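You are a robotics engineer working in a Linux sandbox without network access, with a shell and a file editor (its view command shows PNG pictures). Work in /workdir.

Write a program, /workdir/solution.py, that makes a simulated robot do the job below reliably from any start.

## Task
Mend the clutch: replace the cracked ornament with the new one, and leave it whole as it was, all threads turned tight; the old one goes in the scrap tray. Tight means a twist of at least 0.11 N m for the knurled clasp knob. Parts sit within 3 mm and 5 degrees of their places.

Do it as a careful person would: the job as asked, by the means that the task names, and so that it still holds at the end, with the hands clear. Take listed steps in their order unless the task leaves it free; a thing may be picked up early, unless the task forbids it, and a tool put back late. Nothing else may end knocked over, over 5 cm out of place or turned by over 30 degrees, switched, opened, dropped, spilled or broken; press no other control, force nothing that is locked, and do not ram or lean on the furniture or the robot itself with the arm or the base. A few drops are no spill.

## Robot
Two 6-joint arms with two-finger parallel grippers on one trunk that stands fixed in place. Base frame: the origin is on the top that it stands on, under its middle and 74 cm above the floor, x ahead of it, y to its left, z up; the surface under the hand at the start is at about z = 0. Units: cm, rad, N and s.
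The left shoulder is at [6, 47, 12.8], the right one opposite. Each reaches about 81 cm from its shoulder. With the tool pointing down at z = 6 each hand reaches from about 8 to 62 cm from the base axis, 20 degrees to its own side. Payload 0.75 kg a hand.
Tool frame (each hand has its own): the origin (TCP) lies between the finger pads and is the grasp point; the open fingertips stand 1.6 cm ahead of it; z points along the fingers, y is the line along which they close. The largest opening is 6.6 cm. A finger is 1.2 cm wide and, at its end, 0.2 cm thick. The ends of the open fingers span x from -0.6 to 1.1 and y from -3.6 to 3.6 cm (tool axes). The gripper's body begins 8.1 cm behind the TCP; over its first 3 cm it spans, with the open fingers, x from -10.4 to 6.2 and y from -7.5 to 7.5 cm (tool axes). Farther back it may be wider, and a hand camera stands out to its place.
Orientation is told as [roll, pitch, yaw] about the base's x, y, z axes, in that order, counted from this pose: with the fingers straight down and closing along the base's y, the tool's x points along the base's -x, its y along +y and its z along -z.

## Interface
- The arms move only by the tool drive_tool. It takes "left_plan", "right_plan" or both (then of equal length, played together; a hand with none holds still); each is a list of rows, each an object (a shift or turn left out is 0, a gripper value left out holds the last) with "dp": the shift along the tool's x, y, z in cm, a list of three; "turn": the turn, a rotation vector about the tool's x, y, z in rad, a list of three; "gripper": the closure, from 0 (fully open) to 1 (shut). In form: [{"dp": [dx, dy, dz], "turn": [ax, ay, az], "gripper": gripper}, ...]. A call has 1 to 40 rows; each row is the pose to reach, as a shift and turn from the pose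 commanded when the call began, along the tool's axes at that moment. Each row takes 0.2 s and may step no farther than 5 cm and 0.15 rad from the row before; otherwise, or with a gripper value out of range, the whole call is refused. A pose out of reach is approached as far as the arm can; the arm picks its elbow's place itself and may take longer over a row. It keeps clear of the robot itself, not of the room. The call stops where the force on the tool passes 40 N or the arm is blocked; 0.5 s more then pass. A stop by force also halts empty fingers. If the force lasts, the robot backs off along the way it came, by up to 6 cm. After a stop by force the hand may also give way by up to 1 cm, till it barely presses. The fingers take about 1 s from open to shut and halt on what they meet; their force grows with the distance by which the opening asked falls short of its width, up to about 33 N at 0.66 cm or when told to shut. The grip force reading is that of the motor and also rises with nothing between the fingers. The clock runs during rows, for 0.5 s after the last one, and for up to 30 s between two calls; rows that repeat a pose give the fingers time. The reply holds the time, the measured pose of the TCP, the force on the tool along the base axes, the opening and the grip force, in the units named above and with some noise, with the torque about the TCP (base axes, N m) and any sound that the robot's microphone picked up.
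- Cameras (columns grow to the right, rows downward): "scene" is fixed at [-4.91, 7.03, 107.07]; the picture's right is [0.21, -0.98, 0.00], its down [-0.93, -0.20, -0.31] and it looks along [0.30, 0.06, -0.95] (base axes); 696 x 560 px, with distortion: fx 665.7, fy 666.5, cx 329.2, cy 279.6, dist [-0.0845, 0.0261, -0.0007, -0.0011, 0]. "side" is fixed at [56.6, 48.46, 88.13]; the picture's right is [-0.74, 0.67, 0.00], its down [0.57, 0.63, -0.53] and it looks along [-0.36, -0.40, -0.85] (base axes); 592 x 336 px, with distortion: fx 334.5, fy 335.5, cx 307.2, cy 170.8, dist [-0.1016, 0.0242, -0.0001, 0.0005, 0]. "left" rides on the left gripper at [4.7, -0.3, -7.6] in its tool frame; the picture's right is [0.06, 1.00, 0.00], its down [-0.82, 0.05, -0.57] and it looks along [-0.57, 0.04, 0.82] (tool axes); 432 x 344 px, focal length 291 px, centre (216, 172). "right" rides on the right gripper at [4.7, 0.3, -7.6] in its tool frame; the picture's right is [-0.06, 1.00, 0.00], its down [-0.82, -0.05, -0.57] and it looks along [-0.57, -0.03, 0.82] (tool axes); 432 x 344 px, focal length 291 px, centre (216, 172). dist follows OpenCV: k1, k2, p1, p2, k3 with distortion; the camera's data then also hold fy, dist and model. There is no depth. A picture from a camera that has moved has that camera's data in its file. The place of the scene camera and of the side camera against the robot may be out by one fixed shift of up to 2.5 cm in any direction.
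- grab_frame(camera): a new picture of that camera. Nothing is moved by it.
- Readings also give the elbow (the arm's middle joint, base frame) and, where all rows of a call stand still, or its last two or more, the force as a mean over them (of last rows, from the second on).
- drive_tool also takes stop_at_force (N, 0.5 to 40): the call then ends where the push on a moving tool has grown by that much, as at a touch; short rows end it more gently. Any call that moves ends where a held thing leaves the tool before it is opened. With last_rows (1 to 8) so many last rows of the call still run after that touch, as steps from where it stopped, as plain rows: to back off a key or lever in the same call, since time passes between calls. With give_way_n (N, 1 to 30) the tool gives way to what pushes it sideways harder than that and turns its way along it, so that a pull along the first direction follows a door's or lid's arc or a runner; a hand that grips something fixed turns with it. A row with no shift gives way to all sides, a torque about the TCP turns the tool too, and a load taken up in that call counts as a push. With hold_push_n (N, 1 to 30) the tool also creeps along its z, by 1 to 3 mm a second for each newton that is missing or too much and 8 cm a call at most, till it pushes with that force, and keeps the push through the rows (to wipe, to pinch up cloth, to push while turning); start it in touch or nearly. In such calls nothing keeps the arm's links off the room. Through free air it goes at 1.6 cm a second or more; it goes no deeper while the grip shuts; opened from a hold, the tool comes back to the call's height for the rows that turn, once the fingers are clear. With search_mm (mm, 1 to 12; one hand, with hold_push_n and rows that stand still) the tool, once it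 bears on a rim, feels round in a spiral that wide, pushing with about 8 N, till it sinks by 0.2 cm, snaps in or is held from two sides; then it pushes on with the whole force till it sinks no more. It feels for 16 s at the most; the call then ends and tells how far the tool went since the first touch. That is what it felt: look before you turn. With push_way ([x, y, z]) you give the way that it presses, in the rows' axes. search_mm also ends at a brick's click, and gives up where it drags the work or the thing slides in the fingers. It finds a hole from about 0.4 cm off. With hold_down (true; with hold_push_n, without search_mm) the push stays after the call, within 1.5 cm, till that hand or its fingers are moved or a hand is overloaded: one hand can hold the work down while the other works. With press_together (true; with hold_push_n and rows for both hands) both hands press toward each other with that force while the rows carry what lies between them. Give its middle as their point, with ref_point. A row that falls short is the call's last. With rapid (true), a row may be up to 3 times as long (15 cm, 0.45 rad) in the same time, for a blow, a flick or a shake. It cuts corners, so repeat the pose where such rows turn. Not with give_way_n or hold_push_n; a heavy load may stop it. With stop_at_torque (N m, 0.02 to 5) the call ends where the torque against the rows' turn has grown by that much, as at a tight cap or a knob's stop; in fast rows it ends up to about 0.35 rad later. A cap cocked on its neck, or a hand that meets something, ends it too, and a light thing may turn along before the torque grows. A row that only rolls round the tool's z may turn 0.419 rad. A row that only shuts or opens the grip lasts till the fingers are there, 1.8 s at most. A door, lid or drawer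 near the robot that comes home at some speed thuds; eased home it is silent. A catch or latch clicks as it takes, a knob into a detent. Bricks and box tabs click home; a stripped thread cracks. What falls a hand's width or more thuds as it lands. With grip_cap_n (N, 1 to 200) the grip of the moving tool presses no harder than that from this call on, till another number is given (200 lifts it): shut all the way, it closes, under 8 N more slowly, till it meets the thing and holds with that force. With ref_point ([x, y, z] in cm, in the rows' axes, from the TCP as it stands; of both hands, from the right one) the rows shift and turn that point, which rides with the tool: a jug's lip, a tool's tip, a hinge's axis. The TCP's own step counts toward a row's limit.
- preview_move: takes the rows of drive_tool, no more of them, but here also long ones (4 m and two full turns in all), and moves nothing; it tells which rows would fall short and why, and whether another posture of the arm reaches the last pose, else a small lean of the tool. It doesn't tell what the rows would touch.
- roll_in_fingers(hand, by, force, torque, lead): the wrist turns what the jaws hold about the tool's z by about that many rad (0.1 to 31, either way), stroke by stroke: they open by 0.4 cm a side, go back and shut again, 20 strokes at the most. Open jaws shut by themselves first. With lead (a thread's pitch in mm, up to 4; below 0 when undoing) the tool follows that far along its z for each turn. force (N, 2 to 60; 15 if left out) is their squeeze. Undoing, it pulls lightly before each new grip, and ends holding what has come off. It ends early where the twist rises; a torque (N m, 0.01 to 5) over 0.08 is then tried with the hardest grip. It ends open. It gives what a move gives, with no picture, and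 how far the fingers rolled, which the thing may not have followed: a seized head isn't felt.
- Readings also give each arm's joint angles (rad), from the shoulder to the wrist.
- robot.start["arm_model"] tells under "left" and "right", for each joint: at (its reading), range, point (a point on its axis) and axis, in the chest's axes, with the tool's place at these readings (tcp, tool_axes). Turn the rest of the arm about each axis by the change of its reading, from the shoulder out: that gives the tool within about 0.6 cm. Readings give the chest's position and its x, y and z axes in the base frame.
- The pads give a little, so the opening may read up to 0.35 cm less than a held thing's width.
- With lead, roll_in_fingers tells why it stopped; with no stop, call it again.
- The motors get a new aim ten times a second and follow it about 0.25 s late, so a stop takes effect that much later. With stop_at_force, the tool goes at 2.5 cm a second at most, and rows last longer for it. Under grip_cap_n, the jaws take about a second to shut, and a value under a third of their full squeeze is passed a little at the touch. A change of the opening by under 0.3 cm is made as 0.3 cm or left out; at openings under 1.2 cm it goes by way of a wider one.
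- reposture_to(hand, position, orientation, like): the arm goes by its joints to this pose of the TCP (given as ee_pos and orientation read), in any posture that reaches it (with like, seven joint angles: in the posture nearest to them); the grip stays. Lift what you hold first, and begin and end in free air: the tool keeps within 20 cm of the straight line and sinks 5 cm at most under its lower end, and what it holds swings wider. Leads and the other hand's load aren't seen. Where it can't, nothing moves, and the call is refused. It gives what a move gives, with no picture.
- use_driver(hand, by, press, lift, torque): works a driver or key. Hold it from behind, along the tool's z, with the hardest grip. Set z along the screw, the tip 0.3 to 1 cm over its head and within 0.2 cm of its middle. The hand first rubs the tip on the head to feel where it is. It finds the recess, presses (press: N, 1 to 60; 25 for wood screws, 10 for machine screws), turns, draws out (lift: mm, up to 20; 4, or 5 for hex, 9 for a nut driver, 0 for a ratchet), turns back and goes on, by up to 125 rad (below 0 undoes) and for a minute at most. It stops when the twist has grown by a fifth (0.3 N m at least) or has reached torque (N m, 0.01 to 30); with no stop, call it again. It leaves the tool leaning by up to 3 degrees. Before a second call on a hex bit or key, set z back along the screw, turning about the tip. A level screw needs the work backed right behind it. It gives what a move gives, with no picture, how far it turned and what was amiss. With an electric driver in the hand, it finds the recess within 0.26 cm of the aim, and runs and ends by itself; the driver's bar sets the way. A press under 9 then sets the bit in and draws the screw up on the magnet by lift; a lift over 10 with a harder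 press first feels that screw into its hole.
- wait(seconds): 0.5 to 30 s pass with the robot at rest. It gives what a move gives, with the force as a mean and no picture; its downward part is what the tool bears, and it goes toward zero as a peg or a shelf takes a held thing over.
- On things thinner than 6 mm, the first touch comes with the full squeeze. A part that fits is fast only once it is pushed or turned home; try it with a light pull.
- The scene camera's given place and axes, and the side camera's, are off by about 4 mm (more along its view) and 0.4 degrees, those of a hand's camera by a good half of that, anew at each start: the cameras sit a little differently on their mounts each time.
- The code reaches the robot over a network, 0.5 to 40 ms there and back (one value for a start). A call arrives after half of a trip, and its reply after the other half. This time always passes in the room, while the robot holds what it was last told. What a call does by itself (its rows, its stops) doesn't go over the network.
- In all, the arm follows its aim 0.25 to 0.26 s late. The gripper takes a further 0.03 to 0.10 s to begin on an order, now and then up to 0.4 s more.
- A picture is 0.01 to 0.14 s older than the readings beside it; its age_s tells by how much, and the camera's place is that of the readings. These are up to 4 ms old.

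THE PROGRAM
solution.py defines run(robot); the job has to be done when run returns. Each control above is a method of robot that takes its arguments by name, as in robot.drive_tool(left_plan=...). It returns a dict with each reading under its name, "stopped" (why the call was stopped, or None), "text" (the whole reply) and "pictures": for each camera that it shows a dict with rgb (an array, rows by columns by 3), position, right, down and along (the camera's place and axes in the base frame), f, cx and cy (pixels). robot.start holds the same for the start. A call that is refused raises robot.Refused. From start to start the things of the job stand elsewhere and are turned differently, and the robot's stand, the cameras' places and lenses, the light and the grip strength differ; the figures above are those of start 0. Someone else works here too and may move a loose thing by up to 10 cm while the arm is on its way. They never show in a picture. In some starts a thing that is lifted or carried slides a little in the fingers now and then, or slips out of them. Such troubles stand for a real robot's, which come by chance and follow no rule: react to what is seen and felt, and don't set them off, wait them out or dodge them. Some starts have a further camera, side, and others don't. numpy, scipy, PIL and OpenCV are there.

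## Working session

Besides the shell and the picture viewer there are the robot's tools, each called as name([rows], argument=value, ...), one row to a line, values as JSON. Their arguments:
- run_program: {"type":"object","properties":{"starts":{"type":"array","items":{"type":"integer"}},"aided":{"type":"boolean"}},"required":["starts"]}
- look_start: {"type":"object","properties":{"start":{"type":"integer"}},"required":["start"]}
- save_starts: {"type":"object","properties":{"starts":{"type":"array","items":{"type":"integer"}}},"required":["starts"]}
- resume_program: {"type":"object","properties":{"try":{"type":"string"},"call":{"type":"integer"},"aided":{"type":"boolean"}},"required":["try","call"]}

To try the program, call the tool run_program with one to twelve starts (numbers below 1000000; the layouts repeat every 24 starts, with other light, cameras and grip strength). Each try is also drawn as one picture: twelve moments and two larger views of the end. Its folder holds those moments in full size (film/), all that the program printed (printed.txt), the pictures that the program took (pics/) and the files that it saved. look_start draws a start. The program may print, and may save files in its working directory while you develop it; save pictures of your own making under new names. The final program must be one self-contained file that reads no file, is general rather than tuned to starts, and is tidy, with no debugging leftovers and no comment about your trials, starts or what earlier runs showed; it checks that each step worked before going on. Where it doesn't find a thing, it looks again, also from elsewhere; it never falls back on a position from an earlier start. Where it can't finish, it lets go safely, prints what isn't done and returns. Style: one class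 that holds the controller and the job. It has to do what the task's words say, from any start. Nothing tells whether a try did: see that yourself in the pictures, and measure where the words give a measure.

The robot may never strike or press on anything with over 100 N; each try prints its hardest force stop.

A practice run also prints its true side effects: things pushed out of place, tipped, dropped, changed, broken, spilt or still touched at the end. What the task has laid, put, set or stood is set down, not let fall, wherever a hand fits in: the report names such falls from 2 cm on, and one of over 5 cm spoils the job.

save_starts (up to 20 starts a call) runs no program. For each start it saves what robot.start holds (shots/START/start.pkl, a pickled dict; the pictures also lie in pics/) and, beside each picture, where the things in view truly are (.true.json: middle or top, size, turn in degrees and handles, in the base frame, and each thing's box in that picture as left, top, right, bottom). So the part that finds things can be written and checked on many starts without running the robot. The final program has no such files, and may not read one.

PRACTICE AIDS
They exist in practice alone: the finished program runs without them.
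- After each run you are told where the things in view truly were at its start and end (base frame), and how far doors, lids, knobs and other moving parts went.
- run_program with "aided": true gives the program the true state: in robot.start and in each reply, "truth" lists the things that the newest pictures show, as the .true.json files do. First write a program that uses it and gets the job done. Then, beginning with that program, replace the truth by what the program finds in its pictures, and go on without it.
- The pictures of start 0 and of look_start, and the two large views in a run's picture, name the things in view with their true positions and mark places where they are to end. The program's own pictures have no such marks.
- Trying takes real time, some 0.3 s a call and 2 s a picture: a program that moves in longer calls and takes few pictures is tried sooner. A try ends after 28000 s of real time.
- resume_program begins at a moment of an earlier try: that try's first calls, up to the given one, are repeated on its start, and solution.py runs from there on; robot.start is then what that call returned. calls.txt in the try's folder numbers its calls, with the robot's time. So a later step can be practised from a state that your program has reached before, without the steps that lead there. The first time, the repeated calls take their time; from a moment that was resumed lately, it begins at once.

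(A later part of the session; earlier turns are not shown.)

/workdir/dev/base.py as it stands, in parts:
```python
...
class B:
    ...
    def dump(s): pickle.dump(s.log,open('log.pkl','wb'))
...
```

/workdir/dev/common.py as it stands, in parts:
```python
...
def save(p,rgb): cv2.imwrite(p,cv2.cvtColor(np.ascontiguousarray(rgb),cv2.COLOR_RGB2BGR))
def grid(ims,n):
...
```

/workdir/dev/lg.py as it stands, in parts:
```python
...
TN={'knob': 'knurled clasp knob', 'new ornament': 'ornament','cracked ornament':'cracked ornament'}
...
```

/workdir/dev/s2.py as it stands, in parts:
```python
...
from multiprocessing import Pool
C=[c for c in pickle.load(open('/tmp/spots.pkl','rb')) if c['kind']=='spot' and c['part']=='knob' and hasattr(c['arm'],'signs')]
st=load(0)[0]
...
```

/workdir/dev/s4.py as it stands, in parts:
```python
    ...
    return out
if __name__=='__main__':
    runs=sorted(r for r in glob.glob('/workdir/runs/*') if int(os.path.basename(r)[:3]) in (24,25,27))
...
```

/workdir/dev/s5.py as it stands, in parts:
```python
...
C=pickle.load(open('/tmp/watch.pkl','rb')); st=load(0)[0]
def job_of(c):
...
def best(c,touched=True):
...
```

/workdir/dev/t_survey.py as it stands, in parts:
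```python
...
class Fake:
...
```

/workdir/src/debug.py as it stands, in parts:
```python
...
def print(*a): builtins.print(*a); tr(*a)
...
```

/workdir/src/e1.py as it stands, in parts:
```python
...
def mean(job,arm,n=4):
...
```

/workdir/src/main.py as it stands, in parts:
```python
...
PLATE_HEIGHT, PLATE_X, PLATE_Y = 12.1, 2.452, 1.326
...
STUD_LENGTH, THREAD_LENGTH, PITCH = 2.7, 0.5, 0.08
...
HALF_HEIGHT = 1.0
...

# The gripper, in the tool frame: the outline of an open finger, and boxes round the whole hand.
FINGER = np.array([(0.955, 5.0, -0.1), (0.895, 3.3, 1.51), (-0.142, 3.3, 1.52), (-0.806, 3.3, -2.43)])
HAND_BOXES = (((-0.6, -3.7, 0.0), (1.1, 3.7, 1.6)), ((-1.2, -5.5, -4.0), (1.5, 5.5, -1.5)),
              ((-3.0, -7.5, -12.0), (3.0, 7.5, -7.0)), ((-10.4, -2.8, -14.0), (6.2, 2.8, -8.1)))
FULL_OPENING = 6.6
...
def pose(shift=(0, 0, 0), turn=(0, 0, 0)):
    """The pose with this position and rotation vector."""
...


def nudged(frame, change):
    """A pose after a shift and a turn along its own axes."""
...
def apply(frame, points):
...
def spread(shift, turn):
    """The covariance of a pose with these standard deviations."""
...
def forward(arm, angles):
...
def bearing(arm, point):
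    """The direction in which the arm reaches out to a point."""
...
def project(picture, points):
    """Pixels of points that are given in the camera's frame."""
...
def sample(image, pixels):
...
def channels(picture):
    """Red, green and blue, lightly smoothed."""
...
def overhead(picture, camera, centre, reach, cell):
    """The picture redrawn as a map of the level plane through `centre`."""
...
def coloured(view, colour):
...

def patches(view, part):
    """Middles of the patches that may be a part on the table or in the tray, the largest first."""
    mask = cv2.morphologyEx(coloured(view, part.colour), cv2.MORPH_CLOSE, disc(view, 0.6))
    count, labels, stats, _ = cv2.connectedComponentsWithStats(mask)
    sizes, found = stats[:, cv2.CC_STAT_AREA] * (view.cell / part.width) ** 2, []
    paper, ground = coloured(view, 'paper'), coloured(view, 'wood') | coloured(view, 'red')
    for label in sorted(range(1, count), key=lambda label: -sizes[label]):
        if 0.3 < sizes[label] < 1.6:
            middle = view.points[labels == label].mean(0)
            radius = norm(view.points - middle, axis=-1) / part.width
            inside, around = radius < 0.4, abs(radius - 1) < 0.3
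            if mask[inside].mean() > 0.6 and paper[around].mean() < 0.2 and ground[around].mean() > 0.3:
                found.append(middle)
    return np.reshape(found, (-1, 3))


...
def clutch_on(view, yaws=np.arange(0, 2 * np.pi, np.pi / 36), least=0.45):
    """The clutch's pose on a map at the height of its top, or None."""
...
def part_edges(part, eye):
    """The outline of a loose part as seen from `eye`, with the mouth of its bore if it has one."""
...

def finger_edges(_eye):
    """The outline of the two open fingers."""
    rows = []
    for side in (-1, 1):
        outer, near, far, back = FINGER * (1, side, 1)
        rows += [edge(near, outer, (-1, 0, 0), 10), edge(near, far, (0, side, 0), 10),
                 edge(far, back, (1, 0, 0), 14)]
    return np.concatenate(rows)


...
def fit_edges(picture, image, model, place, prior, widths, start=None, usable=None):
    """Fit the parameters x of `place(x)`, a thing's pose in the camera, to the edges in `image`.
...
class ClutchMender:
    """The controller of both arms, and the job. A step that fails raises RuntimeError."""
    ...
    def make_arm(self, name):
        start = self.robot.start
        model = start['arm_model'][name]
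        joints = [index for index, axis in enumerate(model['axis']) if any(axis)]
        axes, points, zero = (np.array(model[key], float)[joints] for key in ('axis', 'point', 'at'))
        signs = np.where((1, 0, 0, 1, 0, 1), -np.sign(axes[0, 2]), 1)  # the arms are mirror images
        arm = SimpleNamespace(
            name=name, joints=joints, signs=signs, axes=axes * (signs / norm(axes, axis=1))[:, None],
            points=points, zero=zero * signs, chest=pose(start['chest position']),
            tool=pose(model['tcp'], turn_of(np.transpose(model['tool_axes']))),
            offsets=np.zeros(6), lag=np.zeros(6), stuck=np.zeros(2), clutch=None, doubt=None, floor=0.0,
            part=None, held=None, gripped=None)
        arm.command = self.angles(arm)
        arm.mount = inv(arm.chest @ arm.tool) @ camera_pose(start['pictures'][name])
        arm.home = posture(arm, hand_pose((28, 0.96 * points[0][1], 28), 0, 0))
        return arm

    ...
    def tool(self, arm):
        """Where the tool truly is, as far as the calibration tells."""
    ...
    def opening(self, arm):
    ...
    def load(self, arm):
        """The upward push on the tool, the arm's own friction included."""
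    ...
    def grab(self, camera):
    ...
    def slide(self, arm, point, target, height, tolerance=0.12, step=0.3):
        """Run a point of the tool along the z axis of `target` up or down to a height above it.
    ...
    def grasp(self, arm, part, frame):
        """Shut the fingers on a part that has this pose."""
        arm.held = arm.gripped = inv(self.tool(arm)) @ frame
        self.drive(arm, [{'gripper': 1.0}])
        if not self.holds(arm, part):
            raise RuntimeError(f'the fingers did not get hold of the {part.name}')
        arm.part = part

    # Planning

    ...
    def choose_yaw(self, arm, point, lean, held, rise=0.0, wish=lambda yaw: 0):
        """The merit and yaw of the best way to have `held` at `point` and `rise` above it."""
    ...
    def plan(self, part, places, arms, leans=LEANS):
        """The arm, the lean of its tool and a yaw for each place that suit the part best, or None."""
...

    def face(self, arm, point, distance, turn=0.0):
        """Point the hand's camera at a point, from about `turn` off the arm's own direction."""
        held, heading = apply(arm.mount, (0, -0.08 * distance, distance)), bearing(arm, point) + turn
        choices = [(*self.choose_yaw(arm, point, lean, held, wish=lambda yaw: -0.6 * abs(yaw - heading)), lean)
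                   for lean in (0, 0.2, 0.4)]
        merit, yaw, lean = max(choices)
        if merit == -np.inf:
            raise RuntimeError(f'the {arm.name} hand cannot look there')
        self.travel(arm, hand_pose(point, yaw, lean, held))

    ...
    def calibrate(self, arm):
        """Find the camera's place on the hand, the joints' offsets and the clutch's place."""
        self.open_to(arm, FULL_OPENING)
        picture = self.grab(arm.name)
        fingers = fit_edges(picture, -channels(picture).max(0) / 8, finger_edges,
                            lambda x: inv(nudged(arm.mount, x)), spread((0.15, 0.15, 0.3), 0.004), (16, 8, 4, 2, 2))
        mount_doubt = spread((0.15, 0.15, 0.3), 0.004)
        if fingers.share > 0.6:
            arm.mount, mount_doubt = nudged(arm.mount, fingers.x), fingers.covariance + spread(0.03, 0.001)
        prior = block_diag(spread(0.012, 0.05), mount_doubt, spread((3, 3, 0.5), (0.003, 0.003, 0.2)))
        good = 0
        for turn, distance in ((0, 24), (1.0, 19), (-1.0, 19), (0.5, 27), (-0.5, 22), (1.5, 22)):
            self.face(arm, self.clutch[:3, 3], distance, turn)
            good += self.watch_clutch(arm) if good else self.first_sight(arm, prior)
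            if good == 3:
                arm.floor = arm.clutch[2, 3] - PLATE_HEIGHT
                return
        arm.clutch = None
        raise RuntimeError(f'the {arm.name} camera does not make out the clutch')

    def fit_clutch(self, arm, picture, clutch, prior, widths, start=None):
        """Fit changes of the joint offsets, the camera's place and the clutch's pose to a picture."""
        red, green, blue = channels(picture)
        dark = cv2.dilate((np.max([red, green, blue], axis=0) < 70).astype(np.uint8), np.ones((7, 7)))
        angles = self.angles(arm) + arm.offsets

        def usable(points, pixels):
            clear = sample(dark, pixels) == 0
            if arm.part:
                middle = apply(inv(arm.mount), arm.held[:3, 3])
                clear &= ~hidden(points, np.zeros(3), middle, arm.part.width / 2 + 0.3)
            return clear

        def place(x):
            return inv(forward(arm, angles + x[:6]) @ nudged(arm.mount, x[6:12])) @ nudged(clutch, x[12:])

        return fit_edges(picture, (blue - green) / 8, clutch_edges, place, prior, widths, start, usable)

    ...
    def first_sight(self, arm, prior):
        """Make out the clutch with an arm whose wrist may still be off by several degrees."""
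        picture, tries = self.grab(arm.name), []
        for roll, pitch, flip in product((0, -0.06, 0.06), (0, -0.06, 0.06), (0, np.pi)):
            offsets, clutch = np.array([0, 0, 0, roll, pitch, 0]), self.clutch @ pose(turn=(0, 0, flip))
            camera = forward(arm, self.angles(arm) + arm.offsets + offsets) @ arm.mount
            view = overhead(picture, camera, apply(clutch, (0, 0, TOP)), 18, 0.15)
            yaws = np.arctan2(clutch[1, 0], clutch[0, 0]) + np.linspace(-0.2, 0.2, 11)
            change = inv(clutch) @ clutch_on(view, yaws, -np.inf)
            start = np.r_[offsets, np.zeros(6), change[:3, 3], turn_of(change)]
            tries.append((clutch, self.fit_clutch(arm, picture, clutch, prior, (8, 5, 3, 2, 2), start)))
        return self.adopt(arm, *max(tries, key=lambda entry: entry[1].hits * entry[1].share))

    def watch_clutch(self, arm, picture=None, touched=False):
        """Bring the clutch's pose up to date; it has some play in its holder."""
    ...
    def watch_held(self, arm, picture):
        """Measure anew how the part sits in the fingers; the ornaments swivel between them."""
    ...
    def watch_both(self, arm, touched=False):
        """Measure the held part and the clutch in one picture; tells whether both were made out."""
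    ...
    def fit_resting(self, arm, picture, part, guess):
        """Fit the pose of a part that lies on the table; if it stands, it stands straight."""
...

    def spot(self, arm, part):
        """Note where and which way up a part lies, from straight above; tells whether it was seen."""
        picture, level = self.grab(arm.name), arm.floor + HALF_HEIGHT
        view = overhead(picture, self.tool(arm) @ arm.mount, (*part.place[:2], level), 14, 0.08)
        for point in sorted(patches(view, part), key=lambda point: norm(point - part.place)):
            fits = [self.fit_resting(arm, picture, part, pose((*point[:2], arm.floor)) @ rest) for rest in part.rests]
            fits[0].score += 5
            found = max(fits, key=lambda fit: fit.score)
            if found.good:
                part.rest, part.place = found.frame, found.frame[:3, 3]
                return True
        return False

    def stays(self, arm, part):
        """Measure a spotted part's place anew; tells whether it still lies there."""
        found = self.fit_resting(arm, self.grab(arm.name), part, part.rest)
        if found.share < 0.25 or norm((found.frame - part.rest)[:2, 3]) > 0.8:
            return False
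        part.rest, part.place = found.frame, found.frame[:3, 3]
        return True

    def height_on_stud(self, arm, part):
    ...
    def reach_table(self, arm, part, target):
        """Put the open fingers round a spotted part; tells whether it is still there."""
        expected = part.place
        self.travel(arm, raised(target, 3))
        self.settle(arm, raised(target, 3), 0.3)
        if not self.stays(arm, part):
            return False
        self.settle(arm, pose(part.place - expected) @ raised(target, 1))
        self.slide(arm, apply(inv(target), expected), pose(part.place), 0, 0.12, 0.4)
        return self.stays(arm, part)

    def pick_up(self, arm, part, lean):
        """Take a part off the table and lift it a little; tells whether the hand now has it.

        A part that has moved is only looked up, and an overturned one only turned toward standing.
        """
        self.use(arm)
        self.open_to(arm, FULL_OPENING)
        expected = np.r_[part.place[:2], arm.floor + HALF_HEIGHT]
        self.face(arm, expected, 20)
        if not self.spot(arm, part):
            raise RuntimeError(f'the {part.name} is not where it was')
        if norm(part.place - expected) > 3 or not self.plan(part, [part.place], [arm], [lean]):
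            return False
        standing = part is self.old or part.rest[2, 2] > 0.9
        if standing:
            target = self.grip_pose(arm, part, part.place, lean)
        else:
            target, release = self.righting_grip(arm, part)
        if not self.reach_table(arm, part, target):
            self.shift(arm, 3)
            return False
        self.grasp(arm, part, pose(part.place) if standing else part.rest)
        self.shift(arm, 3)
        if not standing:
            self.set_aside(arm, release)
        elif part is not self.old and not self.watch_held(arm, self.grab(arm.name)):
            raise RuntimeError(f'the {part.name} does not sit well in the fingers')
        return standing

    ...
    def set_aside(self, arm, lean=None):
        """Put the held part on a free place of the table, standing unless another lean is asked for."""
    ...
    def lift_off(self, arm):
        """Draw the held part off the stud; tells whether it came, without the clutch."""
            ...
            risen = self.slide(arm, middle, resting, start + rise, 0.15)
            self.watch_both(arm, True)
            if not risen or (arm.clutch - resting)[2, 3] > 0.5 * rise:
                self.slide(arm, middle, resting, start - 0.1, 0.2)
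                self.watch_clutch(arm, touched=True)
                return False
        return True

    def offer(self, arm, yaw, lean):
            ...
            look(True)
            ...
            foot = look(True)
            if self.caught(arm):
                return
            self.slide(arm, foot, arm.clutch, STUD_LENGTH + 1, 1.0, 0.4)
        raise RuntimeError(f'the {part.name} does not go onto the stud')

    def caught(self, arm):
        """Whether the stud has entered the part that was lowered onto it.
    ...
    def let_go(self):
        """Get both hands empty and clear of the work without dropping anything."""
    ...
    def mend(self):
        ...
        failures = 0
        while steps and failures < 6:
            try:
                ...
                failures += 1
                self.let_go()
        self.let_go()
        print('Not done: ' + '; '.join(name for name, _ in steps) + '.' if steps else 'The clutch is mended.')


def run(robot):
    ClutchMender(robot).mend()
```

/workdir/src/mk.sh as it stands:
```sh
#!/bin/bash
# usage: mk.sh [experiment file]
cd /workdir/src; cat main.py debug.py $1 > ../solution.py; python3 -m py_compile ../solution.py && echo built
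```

View /tmp/m.png

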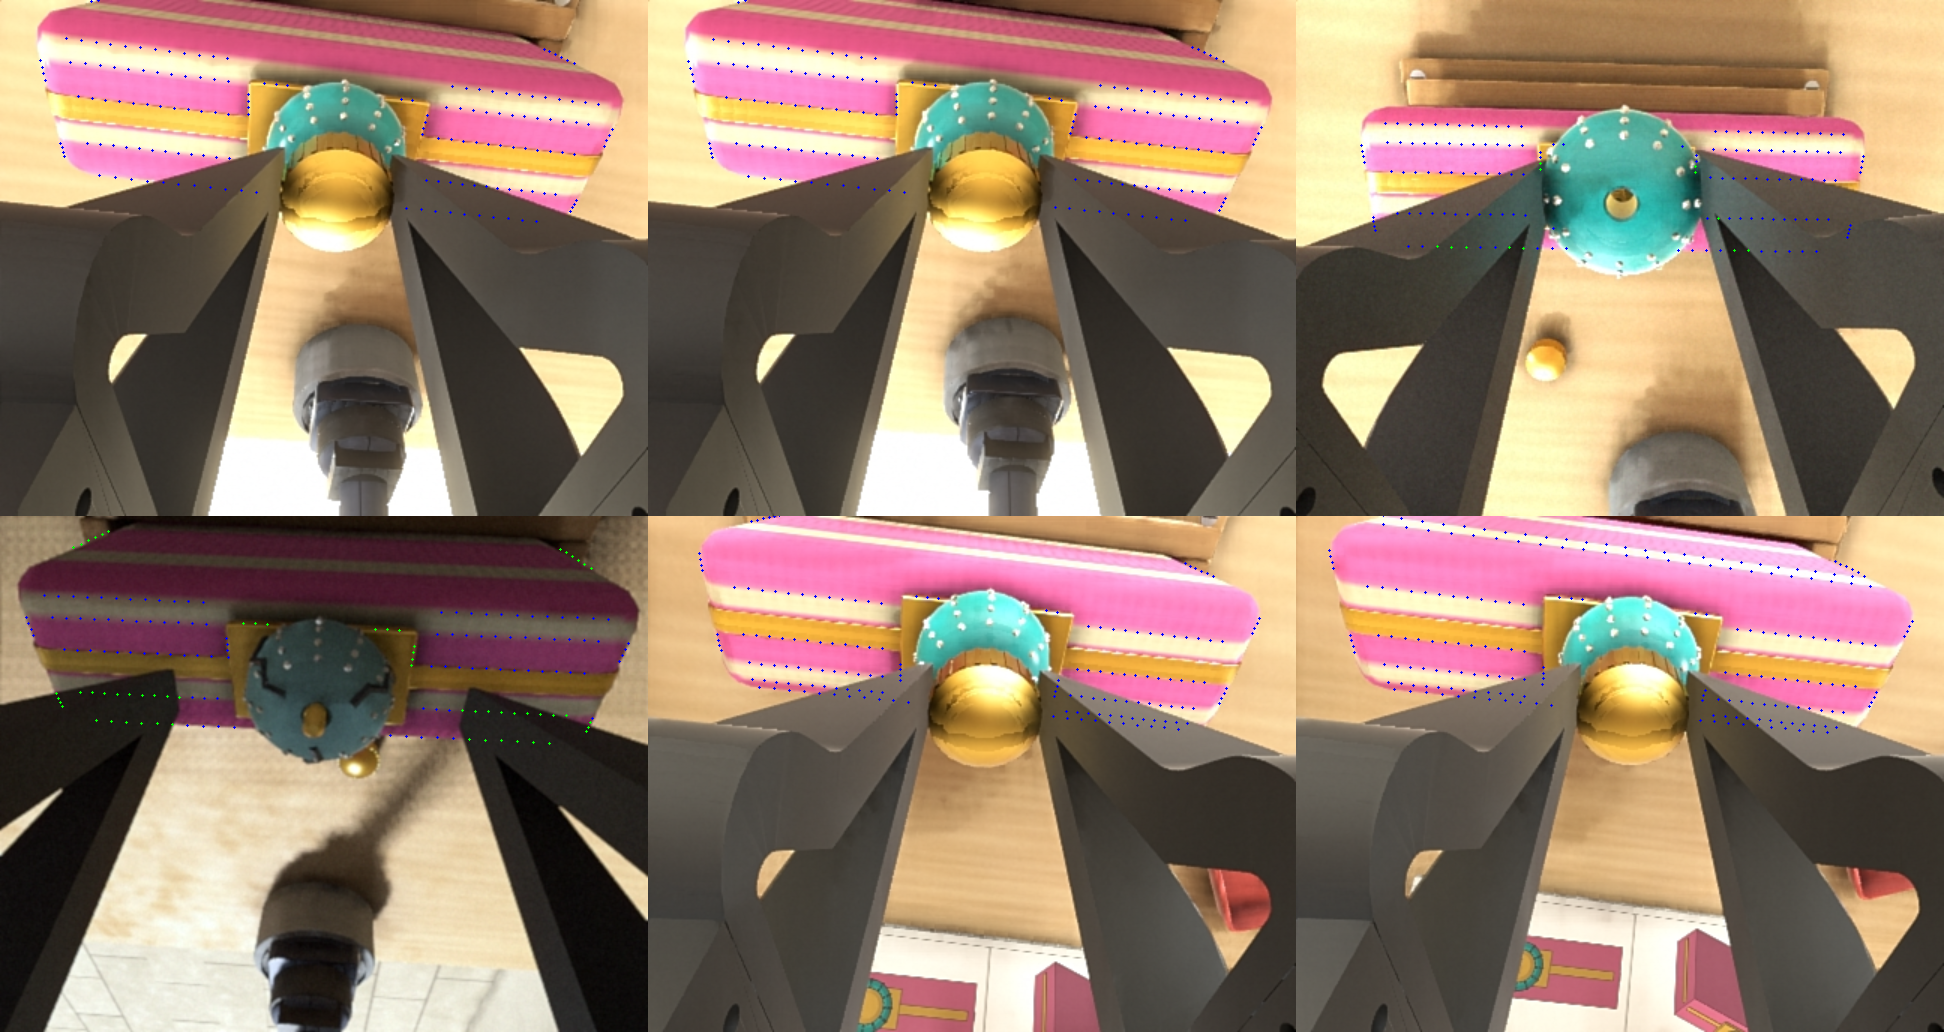

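```bash
cd /workdir/dev; cat > s6.py <<'EOF'
from s5 import *
def back(c,px,x):
    p=c['p']; arm=c['arm']; d=arm.mount[:3,:3]@np.array([(px[0]-p['cx']+.5)/p['f'],(px[1]-p['cy']+.5)/p['f'],1]); o=arm.mount[:3,3]
    q=o+d*(x-o[0])/d[0]; return q,abs(q[1])-c['read'][arm.name+'_opening']/2
g=lambda run,n:[c for c in C if c['run']==run and c['n']==n][0]
c=g('027_start44',778)
for px in ((283,150),(165,203),(0,203),(393,155),(520,218),(640,238)): print(back(c,np.array(px)/1.5,1.0))
c=g('027_start44',216)
for px in ((1530-1296,160),(1365-1296,230),(1296-1296,245),(1703-1296,150),(1860-1296,213),(1943-1296,213)): print(back(c,np.array(px)/1.5,1.0))
SH=np.array([(0.895,0,1.51),(1.0,2.4,-0.75),(1.0,9,-0.75),(-3,9,-4),(-1.1,0,-4),(-0.142,0,1.52)])
ims=[]
for c in [g('027_start44',778),g('027_start44',216),g('027_start47',118),C[100],C[305],C[611]]:
    p=c['p']; arm=c['arm']; im=(255*(p['rgb']/255)**.6).astype(np.uint8)
    for side in (-1,1):
        pts=(SH+(0,c['read'][arm.name+'_opening']/2,0))*(1,side,1)
        q=apply(inv(arm.mount),pts); u=q[:,:2]/q[:,2:]*p['f']+(p['cx']-.5,p['cy']-.5)
        cv2.polylines(im,[np.round(u).astype(np.int32)],True,(0,255,0),1)
    ims.append(im)
save('/tmp/m.png',grid(ims,3))
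EOF
python3 s6.py
```

```text
(array([ 1.   , -1.177,  1.065]), np.float64(-0.0032696418129181115))
(array([ 1.   , -2.881, -1.485]), np.float64(1.7011607298588556))
(array([ 1.   , -5.341, -1.769]), np.float64(4.161314515546524))
(array([1.   , 1.17 , 1.143]), np.float64(-0.01035805626912345))
(array([ 1.   ,  3.021, -1.336]), np.float64(1.8408190886383264))
(array([ 1.   ,  4.824, -1.785]), np.float64(3.6442048213048412))
(array([ 1.   , -1.946,  1.062]), np.float64(0.24631687655412038))
(array([ 1.   , -4.368, -1.604]), np.float64(2.6678210643688995))
(array([ 1.   , -5.36 , -1.976]), np.float64(3.6603543004027514))
(array([1.   , 1.839, 1.051]), np.float64(0.1385540062077606))
(array([ 1.   ,  3.874, -1.911]), np.float64(2.173861574834853))
(array([ 1.   ,  5.091, -2.044]), np.float64(3.3907511875569245))
```

View /tmp/m.png

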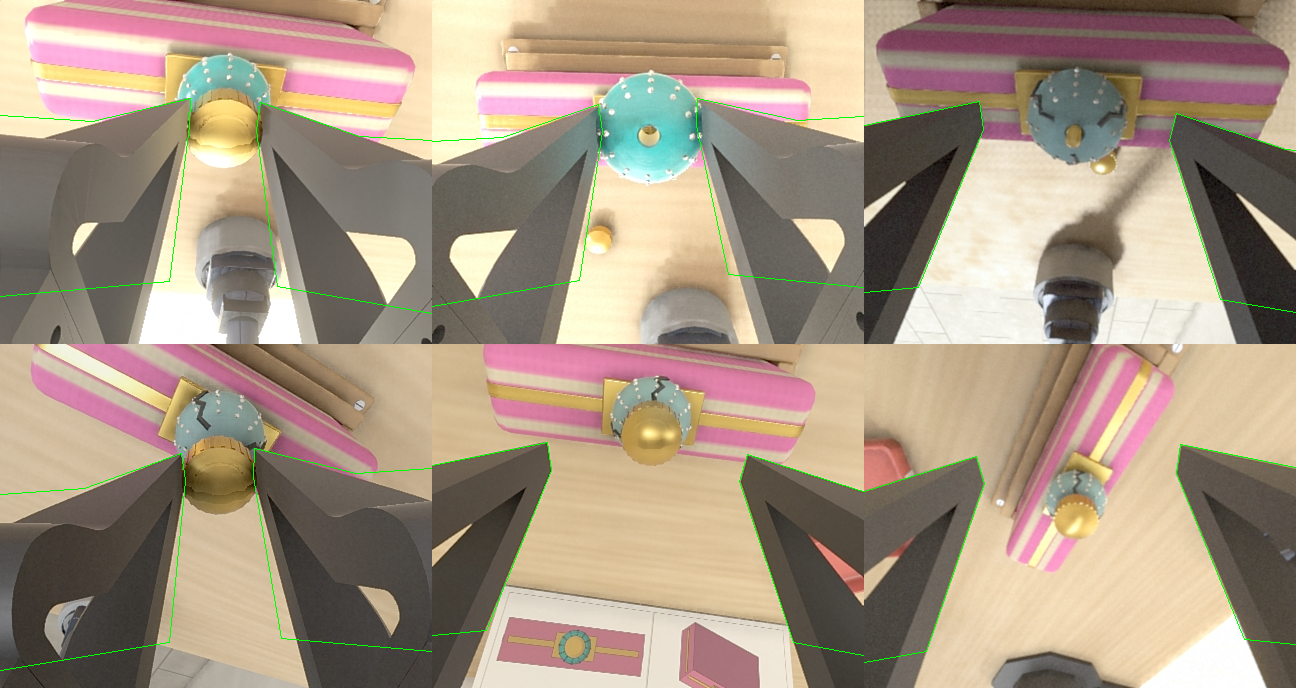

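```bash
cd /workdir/src; cp main.py main_v6.py; python3 - <<'EOF'
s=open('main.py').read()
def rep(a,b):
    global s
    assert s.count(a)==1,(s.count(a),a); s=s.replace(a,b)
rep('''# The gripper, in the tool frame: the outline of an open finger, and boxes round the whole hand.
FINGER = np.array([(0.955, 5.0, -0.1), (0.895, 3.3, 1.51), (-0.142, 3.3, 1.52), (-0.806, 3.3, -2.43)])
''','''# The gripper, in the tool frame: the outline of a shut finger as the camera sees it, and boxes round the hand.
FINGER = np.array([(0.955, 1.7, -0.1), (0.895, 0, 1.51), (-0.142, 0, 1.52), (-0.806, 0, -2.43),
                   (-1.4, 0, -6), (-1.4, 9, -6), (1, 9, -1.2), (1, 2.9, -1.2)])
''')
rep('''def finger_edges(_eye):
    """The outline of the two open fingers."""
    rows = []
    for side in (-1, 1):
        outer, near, far, back = FINGER * (1, side, 1)
''','''def finger(side, opening):
    return (FINGER + (0, opening / 2, 0)) * (1, side, 1)


def finger_edges(_eye):
    """The outline of the two open fingertips."""
    rows = []
    for side in (-1, 1):
        outer, near, far, back = finger(side, FULL_OPENING)[:4]
''')
rep('''        red, green, blue = channels(picture)
        dark = cv2.dilate((np.max([red, green, blue], axis=0) < 70).astype(np.uint8), np.ones((7, 7)))
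        angles = self.angles(arm) + arm.offsets

        def usable(points, pixels):
            clear = sample(dark, pixels) == 0
''','''        _, green, blue = channels(picture)
        outlines = [project(picture, apply(inv(arm.mount), finger(side, self.opening(arm)))) for side in (-1, 1)]
        fingers = cv2.dilate(cv2.fillPoly(0 * blue, np.int32(outlines), 1), np.ones((7, 7)))
        angles = self.angles(arm) + arm.offsets

        def usable(points, pixels):
            clear = sample(fingers, pixels) == 0
''')
open('main.py','w').write(s)
EOF
cd ../dev; cat > s7.py <<'EOF'
from s5 import *
import main_v6 as O
from multiprocessing import Pool
def one(i):
    c=C[i]; touched='True' in c['args']; rng=np.random.default_rng(i)
    f=best(c,touched); job=job_of(c); arm=c['arm']
    old=O.ClutchMender(Fake(st)); old.reading=c['read']
    play = spread(0.25, 0.015) if touched else spread(0.04, 0.002)
    prior = arm.doubt + block_diag(np.zeros((12, 12)), play)
    g=max([old.fit_clutch(arm, c['p'], arm.clutch, prior, w) for w in ((4, 3, 2, 2), (12, 8, 5, 3, 2, 2), (24, 16, 8, 5, 3, 2, 2))],key=lambda f:f.hits)
    x=g.x; gf=inv(forward(arm, job.angles(arm)+arm.offsets + x[:6]) @ nudged(arm.mount, x[6:12])) @ nudged(arm.clutch, x[12:])
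    d=apply(f.frame,(0,0,2.7))-apply(gf,(0,0,2.7))
    # wrong start
    v=rng.normal(size=3); v*=rng.uniform(1.5,4)/norm(v); keep=arm.clutch; arm.clutch=pose(v)@keep
    w=best(c,True); arm.clutch=keep
    e=norm(apply(w.frame,(0,0,2.7))-apply(f.frame,(0,0,2.7)))
    return f.hits,f.share,g.hits,g.share,norm(d),w.hits,w.share,e
with Pool(2) as P: R=np.array(P.map(one,range(len(C))))
np.save('/tmp/s7.npy',R)
q=[0,0.5,1,2,5,10,25,50,90]
print('new share',np.percentile(R[:,1],q)); print('old share',np.percentile(R[:,3],q)); print('new hits',np.percentile(R[:,0],q)); print('old hits',np.percentile(R[:,2],q))
print('diff',np.percentile(R[:,4],[50,90,99,100]))
W=R[R[:,7]>0.4]; print('wrong',len(W),np.percentile(W[:,6],[50,75,90,95,99,100]))
for i in np.argsort(R[:,1])[:14]: print(i,C[i]['run'],C[i]['n'],C[i]['args'],R[i,:5])
EOF
time python3 s7.py
```

```text
new share [0.099 0.306 0.423 0.499 0.666 0.739 0.882 0.944 0.978]
old share [0.088 0.29  0.419 0.482 0.657 0.728 0.827 0.918 0.981]
new hits [ 12.    20.95  29.9   38.    51.    63.    94.75 114.   149.  ]
old hits [ 12.    20.95  30.95  38.    54.    67.    99.   116.   155.  ]
diff [0.004 0.016 0.045 0.287]
wrong 813 [0.288 0.414 0.592 0.663 0.852 0.966]
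699 027_start44 846 [..,True] [12.     0.099 12.     0.103  0.   ]
700 027_start44 848 [..,True] [17.     0.101 17.     0.088  0.   ]
698 027_start44 832 [..,False] [25.     0.197 27.     0.178  0.007]
257 024_start6 311 [] [20.    0.26 20.    0.25  0.  ]
22 024_start12 284 [] [20.     0.267 20.     0.25   0.006]
850 027_start50 320 [] [28.     0.35  29.     0.333  0.016]
530 025_start39 302 [] [57.     0.363 73.     0.378  0.108]
655 027_start43 287 [] [32.     0.416 33.     0.423  0.004]
747 027_start46 301 [] [35.     0.417 36.     0.396  0.003]
554 025_start40 359 [] [36.     0.424 38.     0.442  0.002]
464 025_start32 321 [] [31.     0.425 40.     0.482  0.051]
894 027_start52 327 [] [59.     0.44  58.     0.42   0.002]
759 027_start47 118 [] [54.     0.446 35.     0.361  0.287]
826 027_start49 313 [] [59.     0.468 64.     0.481  0.021]
real	3m3.740s
user	5m57.359s
sys	0m0.686s
```

```bash
cd /workdir/dev; cat > s8.py <<'EOF'
from s2 import *
ims=[]
for i in (109,103,81,71,131):
    c=C[i]; job=job_of(c); arm=c['arm']; part=job.knob; t=c['T'].get(TN['knob'])
    cam=job.tool(arm)@arm.mount
    view=overhead(c['p'],cam,(*t['centre'][:2],arm.floor+1),14,0.08)
    lab=np.zeros(view.tints.shape,np.uint8)
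    for n,col in (('wood',(120,90,40)),('paper',(255,255,255)),('gold',(255,220,0)),('red',(255,0,0))): lab[coloured(view,n)>0]=col
    ims+=[c['p']['rgb'],lab]; print(len(patches(view,part)))
save('/tmp/m.png',grid(ims,4))
EOF
python3 s8.py
```

```text
0
1
1
1
1
```

View /tmp/m.png

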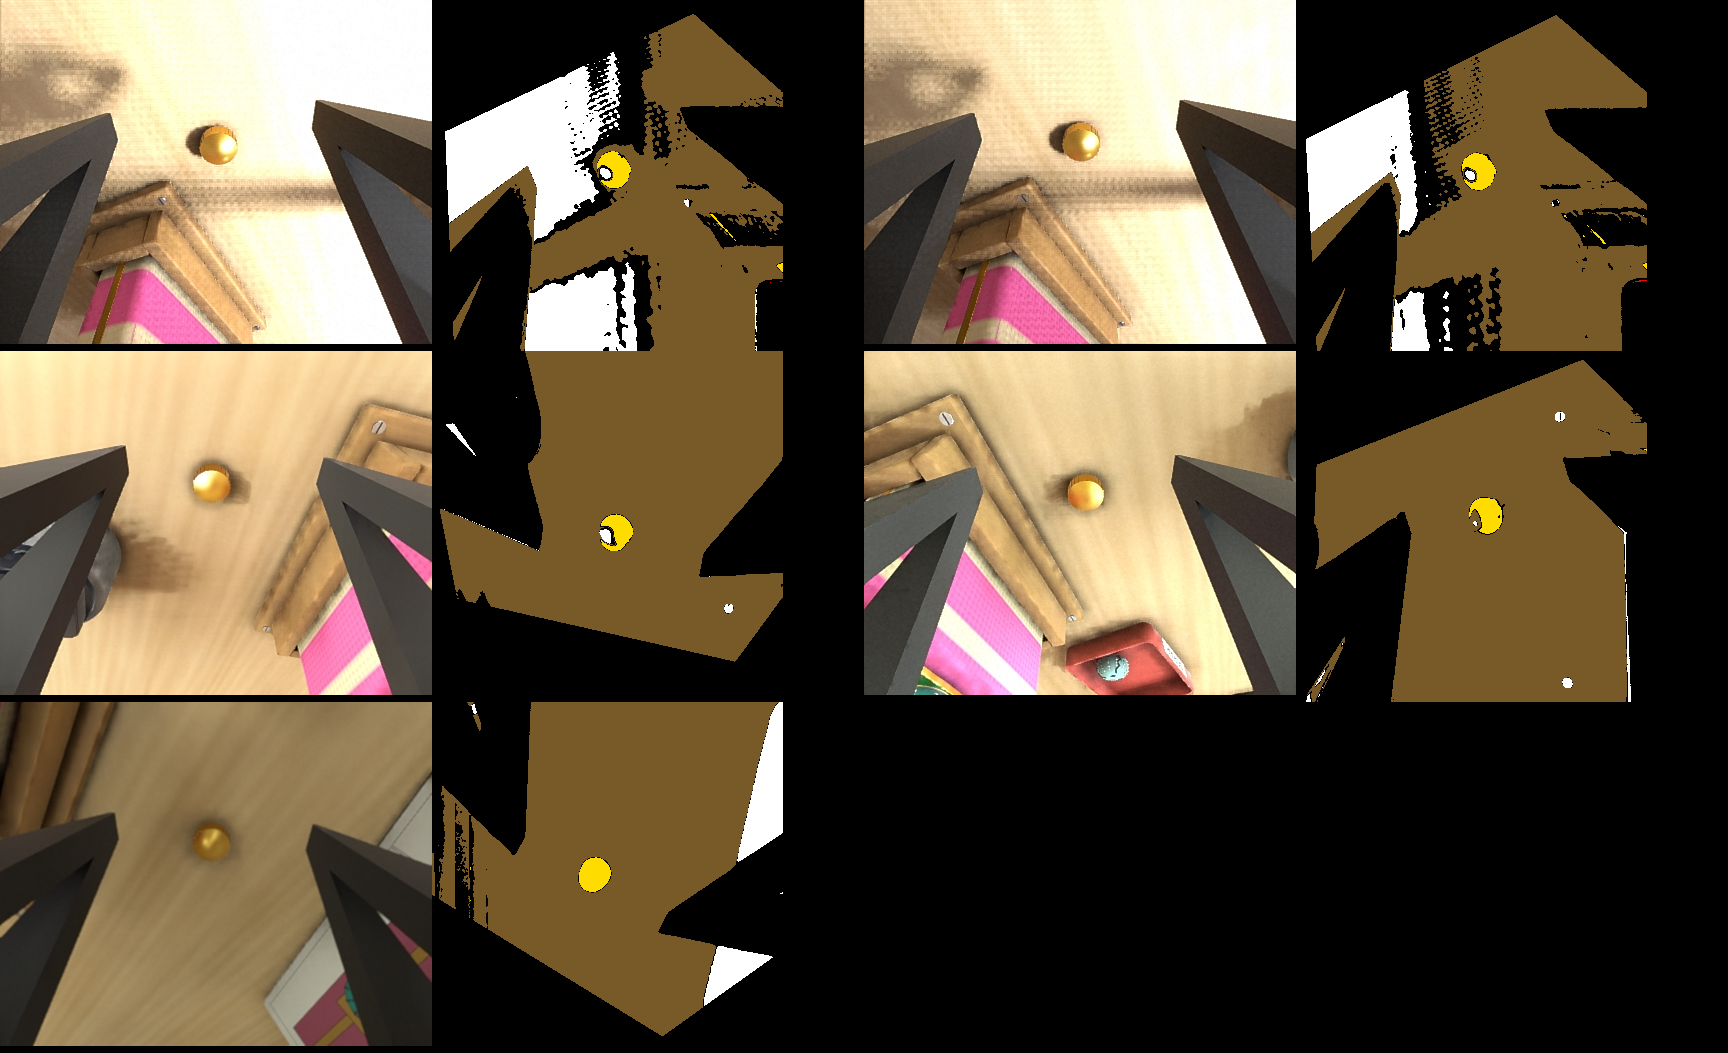

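```bash
cd /workdir/src; python3 - <<'EOF'
s=open('main.py').read()
def rep(a,b):
    global s
    assert s.count(a)==1,(s.count(a),a); s=s.replace(a,b)
rep('''def patches(view, part):
    """Middles of the patches that may be a part on the table or in the tray, the largest first."""
''','''def patches(view, part, expected=np.inf):
    """Middles of the patches that may be a part on the table or in the tray, the largest first.

    A patch with the wrong surroundings is taken for a picture, unless the part is expected just there.
    """
''')
rep('''            if mask[inside].mean() > 0.6 and paper[around].mean() < 0.2 and ground[around].mean() > 0.3:
''','''            grounded = paper[around].mean() < 0.2 and ground[around].mean() > 0.3
            if mask[inside].mean() > 0.6 and (grounded or norm(middle - expected) < 2.5):
''')
rep('''            part=None, held=None, gripped=None)''','''            part=None, held=None, gripped=None, on_stud=False)''')
rep('''        arm.part = part

    # Planning''','''        arm.part, arm.on_stud = part, frame[2, 3] > PLATE_HEIGHT

    # Planning''')
rep('''            self.watch_both(arm, True)
            if not risen or (arm.clutch - resting)[2, 3] > 0.5 * rise:
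                self.slide(arm, middle, resting, start - 0.1, 0.2)
                self.watch_clutch(arm, touched=True)
                return False
        return True
''','''            picture = self.grab(arm.name)
            self.watch_held(arm, picture)
            doubtful = not self.watch_clutch(arm, picture, True) and arm.part is self.knob
            if not risen or doubtful or (arm.clutch - resting)[2, 3] > 0.5 * rise:
                self.slide(arm, middle, resting, start - 0.1, 0.2)
                self.watch_clutch(arm, touched=True)
                return False
        arm.on_stud = False
        return True
''')
rep('''            if self.caught(arm):
                return
''','''            arm.on_stud = self.caught(arm)
            if arm.on_stud:
                return
''')
rep('''                if arm.part:
                    foot = self.foot(arm)
                    if norm(foot[:2]) > 0.4 or foot[2] > STUD_LENGTH - 0.05:
                        self.set_aside(arm)
''','''                if arm.part and not arm.on_stud:
                    self.set_aside(arm)
''')
open('main.py','w').write(s)
EOF
cd ../dev; cat > s9.py <<'EOF'
from lg import *
from multiprocessing import Pool
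A=[c for c in pickle.load(open('/tmp/spots.pkl','rb')) if c['part']=='knob' and hasattr(c['arm'],'signs')]
st=load(0)[0]
def one(c):
    job=ClutchMender(Fake(st)); job.reading=c['read']; arm=c['arm']; part=job.knob; t=c['T'].get(TN['knob']); p=c['p']
    cam=job.tool(arm)@arm.mount
    view=overhead(p,cam,(*t['centre'][:2],arm.floor+1),8,0.08)
    P=sorted(patches(view,part,np.array(t['centre'])),key=lambda p:norm(p-t['centre']))
    if not len(P): return None
    ray=P[0]-cam[:3,3]; ang=np.degrees(np.arccos(-ray[2]/norm(ray)))
    if c['kind']=='stays' and (ang>25 or norm(ray)<11.5): return None
    red,green,blue=channels(p); im0=40*(red-blue)/(red+blue+30); out=[]
    for rad in (0,0.6):
        r=round(rad*p['f']/norm(ray)); im=cv2.morphologyEx(im0,cv2.MORPH_CLOSE,cv2.getStructuringElement(cv2.MORPH_ELLIPSE,(2*r+1,)*2))
        row=[]
        for rest in part.rests:
            guess=pose((*P[0][:2],arm.floor))@rest
            rock = 0.002 if guess[2, 2] > 0.9 else 0.06
            axes = np.kron(np.eye(2), guess[:3, :3]); prior = axes.T @ spread((0.4, 0.4, 0.25), (rock, rock, 0.3)) @ axes
            place=lambda x: inv(cam)@nudged(guess,x)
            f=max([fit_edges(p,im,lambda e:part_edges(part,e),place,prior,w) for w in ((5, 3, 2, 2), (16, 10, 6, 4, 2, 2))],key=lambda f:f.hits)
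            row.append((f.hits,len(f.miss),f.x@inv(prior)@f.x,nudged(guess,f.x)[2,3]-arm.floor))
        out.append(row)
    return t['tilt'],ang,norm(ray),np.array(out),c['run'],c['n']
if __name__=='__main__':
    with Pool(2) as P: R=[r for r in P.map(one,A) if r]
    pickle.dump(R,open('/tmp/s9.pkl','wb'))
EOF
time python3 s9.py; cat > s10.py <<'EOF'
import pickle,numpy as np
np.set_printoptions(precision=1,suppress=True,linewidth=200)
R=pickle.load(open('/tmp/s9.pkl','rb'))
for v in (0,1):
  for name,sc in (('hits',lambda o:o[:,0]),('near',lambda o:o[:,1]),('hits-chi',lambda o:o[:,0]-o[:,2]),):
    for lo,hi in ((0,25),(25,36)):
        m0=[sc(r[3][v])[0]-sc(r[3][v])[2:].max() for r in R if r[0]<20 and lo<=r[1]<hi]
        m1=[sc(r[3][v])[2:].max()-sc(r[3][v])[0] for r in R if 60<r[0]<120 and lo<=r[1]<hi]
        print(v,name,(lo,hi),'standing',len(m0),np.percentile(m0,[0,5,25,50]),'side',len(m1),np.percentile(m1,[0,5,25,50]) if m1 else '')
  print('z',np.percentile([r[3][v][0][3] for r in R if r[0]<20 and r[1]<25],[0,5,50,95,100]),'hits',np.percentile([r[3][v][0][0] for r in R if r[0]<20],[0,5,25,50]))
EOF
python3 s10.py
```

```text
0 hits (0, 25) standing 63 [-4.   3.1 12.  15. ] side 19 [17.  24.2 29.  32. ]
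0 hits (25, 36) standing 70 [-21.  -14.   -8.8   3.5] side 35 [19.  21.7 23.  29. ]
0 near (0, 25) standing 63 [-8.  -1.8  4.   7. ] side 19 [16.  17.8 22.  26. ]
0 near (25, 36) standing 70 [-8. -3. -1.  0.] side 35 [10.  13.7 21.5 24. ]
0 hits-chi (0, 25) standing 63 [ 0.2  6.8 13.6 18.1] side 19 [17.7 23.4 28.8 31.5]
0 hits-chi (25, 36) standing 70 [-15.1  -9.9  -1.5  13.5] side 35 [ 7.8 14.8 17.1 23.7]
z [0.7 0.8 1.2 1.5 1.6] hits [39.  52.9 58.  63. ]
1 hits (0, 25) standing 63 [-1.   4.1 11.5 18. ] side 19 [23.  24.8 28.  32. ]
1 hits (25, 36) standing 70 [-12.  -11.6  -6.    4.5] side 35 [17.  19.  23.5 28. ]
1 near (0, 25) standing 63 [-4.  -0.9  4.   8. ] side 19 [20.  20.9 25.5 28. ]
1 near (25, 36) standing 70 [-6.  -1.5  0.   0. ] side 35 [ 9.  16.4 20.  25. ]
1 hits-chi (0, 25) standing 63 [ 1.9  7.4 14.1 19.9] side 19 [19.9 23.1 28.1 28.7]
1 hits-chi (25, 36) standing 70 [-18.1  -7.2  -0.6  15. ] side 35 [11.7 13.1 19.  23.5]
z [0.8 0.9 1.2 1.5 1.6] hits [35. 53. 62. 67.]
real	0m40.817s
user	1m16.598s
sys	0m0.656s
```

```bash
cd /workdir/src; python3 - <<'EOF'
s=open('main.py').read()
def rep(a,b):
    global s
    assert s.count(a)==1,(s.count(a),a); s=s.replace(a,b)
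rep('''    def face(self, arm, point, distance, turn=0.0):
        """Point the hand's camera at a point, from about `turn` off the arm's own direction."""
        held, heading = apply(arm.mount, (0, -0.08 * distance, distance)), bearing(arm, point) + turn
        choices = [(*self.choose_yaw(arm, point, lean, held, wish=lambda yaw: -0.6 * abs(yaw - heading)), lean)
                   for lean in (0, 0.2, 0.4)]
        merit, yaw, lean = max(choices)
''','''    def face(self, arm, point, distance, turn=0.0, steep=False):
        """Point the hand's camera at a point, from about `turn` off the arm's own direction."""
        held = apply(arm.mount, (0, -distance * (0.3 if steep else 0.08), distance))

        def wish(yaw):
            return -0.6 * abs(yaw - bearing(arm, point) - turn) - 3 * lean * steep

        choices = []
        for lean in (-0.2, 0, 0.2, 0.4)[not steep:]:
            choices.append((*self.choose_yaw(arm, point, lean, held, wish=wish), lean))
        merit, yaw, lean = max(choices)
''')
a=s.index('    def spot(self, arm, part):'); b=s.index('    def stays(self')
s=s[:a]+'''    def spot(self, arm, part):
        """Note where and which way up a part lies; tells whether it was seen.

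        The first look takes in the surroundings; the second is from above, where the outlines differ most.
        """
        scores = 15.0 * (np.arange(len(part.rests)) == 0)
        for distance, steep in ((20, False), (14, True)):
            expected = np.r_[part.place[:2], arm.floor + HALF_HEIGHT]
            self.face(arm, expected, distance, steep=steep)
            picture = self.grab(arm.name)
            view = overhead(picture, self.tool(arm) @ arm.mount, expected, 14, 0.08)
            point = min(patches(view, part, expected), key=lambda point: norm(point - expected), default=None)
            if point is None:
                return False
            fits = [self.fit_resting(arm, picture, part, pose((*point[:2], arm.floor)) @ rest) for rest in part.rests]
            scores += [fit.score for fit in fits]
            found = fits[scores.argmax()]
            part.rest, part.place = found.frame, found.frame[:3, 3]
        return found.good

'''+s[b:]
rep('''        expected = np.r_[part.place[:2], arm.floor + HALF_HEIGHT]
        self.face(arm, expected, 20)
        if not self.spot(arm, part):
            raise RuntimeError(f'the {part.name} is not where it was')
        if norm(part.place - expected) > 3 or not self.plan(part, [part.place], [arm], [lean]):
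''','''        expected = part.place
        if not self.spot(arm, part):
            raise RuntimeError(f'the {part.name} is not where it was')
        if norm((part.place - expected)[:2]) > 3 or not self.plan(part, [part.place], [arm], [lean]):
''')
rep("while steps and failures < 6:","while steps and failures < 10:")
open('main.py','w').write(s)
EOF
cat e3.py e4.py e5.py; ls /workdir/runs | tr '\n' ' '
```

```text
RESUME = ('019_start2', 75)
def experiment(job):
    arm = job.arms[1]; knob = job.knob
    job.find(knob)
    job.fetch(knob, apply(job.clutch, (0, 0, knob.seat)), [arm], [0])

RESUME = ('019_start2', 75)
FAKE = [True]
_spot = ClutchMender.spot
def fake_spot(self, arm, part):
    ok = _spot(self, arm, part)
    if ok and FAKE[0]:
        part.rest = part.rest @ pose(turn=(np.pi, 0, 0))
        if part.rest[2, 2] > 0.9: raise StopIteration
    return ok
ClutchMender.spot = fake_spot
def experiment(job):
    arm = job.arms[1]
    for part in (job.knob, job.new):
        job.find(part)
        FAKE[0] = True
        try:
            for _ in range(4): job.pick_up(arm, part, 0)
        except StopIteration: pass
        except RuntimeError as e: print('ERR', e); job.let_go()
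        FAKE[0] = False
        print('--- now real')
        try:
            job.find(part)
            job.fetch(part, apply(job.clutch, (0, 0, part.seat)), [arm], [0] if part is job.knob else LEANS)
            job.set_aside(arm)
        except RuntimeError as e: print('ERR', e); job.let_go()
_stays = ClutchMender.stays
def fake_stays(self, arm, part):
    if FAKE[0]: part.rest = part.rest @ pose(turn=(np.pi, 0, 0))
    ok = _stays(self, arm, part)
    if FAKE[0]: part.rest = part.rest @ pose(turn=(np.pi, 0, 0))
    return ok
ClutchMender.stays = fake_stays

RESUME = ('025_start31', 81)
def experiment(job):
    arm = job.arms[0]; knob = job.knob
    for trial in range(3):
        job.reach_stud(arm, knob, 0, THREAD_LENGTH)
        job.regrip(arm, arm.command[5])
        came = job.lift_off(arm)
        print('plain pull', came)
        if not came:
            job.stroke(arm, arm.command[5] - 1.5, 0.2)
            job.stroke(arm, arm.command[5] + 2.5, 0.2, stop_at_torque=0.1)
            came = job.lift_off(arm)
            print('in and out', came)
        if came:
            job.offer(arm, 0.0 if abs(job.tool(arm)[0, 0] + 1) < 1 else np.pi, 0)
        job.open_to(arm, FULL_OPENING); job.shift(arm, 4)
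003_start0 004_start0 005_start0 006_start0 007_start0 008_start0 008_start10 008_start16 008_start21 009_start0 010_start0 011_start0 012_start0 013_start0 014_start0 015_start0 016_start0 017_start1 017_start2 017_start3 017_start4 017_start5 017_start6 018_start0 018_start2 019_start11 019_start12 019_start13 019_start14 019_start15 019_start17 019_start2 019_start22 019_start6 019_start7 019_start8 019_start9 020_start2 021_start2 022_start2 023_start2 024_start12 024_start13 024_start18 024_start19 024_start2 024_start20 024_start23 024_start24 024_start25 024_start27 024_start6 024_start9 025_start18 025_start20 025_start24 025_start28 025_start29 025_start31 025_start32 025_start34 025_start35 025_start39 025_start40 025_start9 026_start31 027_start41 027_start42 027_start43 027_start44 027_start45 027_start46 027_start47 027_start48 027_start49 027_start50 027_start51 027_start52 
```

```bash
cd /workdir/src; python3 - <<'EOF'
s=open('main.py').read()
def rep(a,b):
    global s
    assert s.count(a)==1,(s.count(a),a); s=s.replace(a,b)
rep("frame[2, 3] > PLATE_HEIGHT\n","frame[2, 3] > PLATE_HEIGHT / 2\n")
rep('''        picture, tries = self.grab(arm.name), []
        for roll, pitch, flip in product((0, -0.06, 0.06), (0, -0.06, 0.06), (0, np.pi)):
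            offsets, clutch = np.array([0, 0, 0, roll, pitch, 0]), self.clutch @ pose(turn=(0, 0, flip))
''','''        picture, tries = self.grab(arm.name), []
        yaw = np.arctan2(self.clutch[1, 0], self.clutch[0, 0])
        for roll, pitch, flip in product((0, -0.06, 0.06), (0, -0.06, 0.06), (0, np.pi)):
            offsets, clutch = np.array([0, 0, 0, roll, pitch, 0]), pose(self.clutch[:3, 3], (0, 0, yaw + flip))
''')
rep('''            yaws = np.arctan2(clutch[1, 0], clutch[0, 0]) + np.linspace(-0.2, 0.2, 11)
            change = inv(clutch) @ clutch_on(view, yaws, -np.inf)
''','''            change = inv(clutch) @ clutch_on(view, yaw + flip + np.linspace(-0.2, 0.2, 11), -np.inf)
''')
rep('''                self.let_go()
        self.let_go()
''','''                self.let_go()
                if failures % 3 == 0:
                    for arm in self.arms:
                        arm.clutch = None
        self.let_go()
''')
open('main.py','w').write(s)
EOF
./mk.sh
```

```text
built
```

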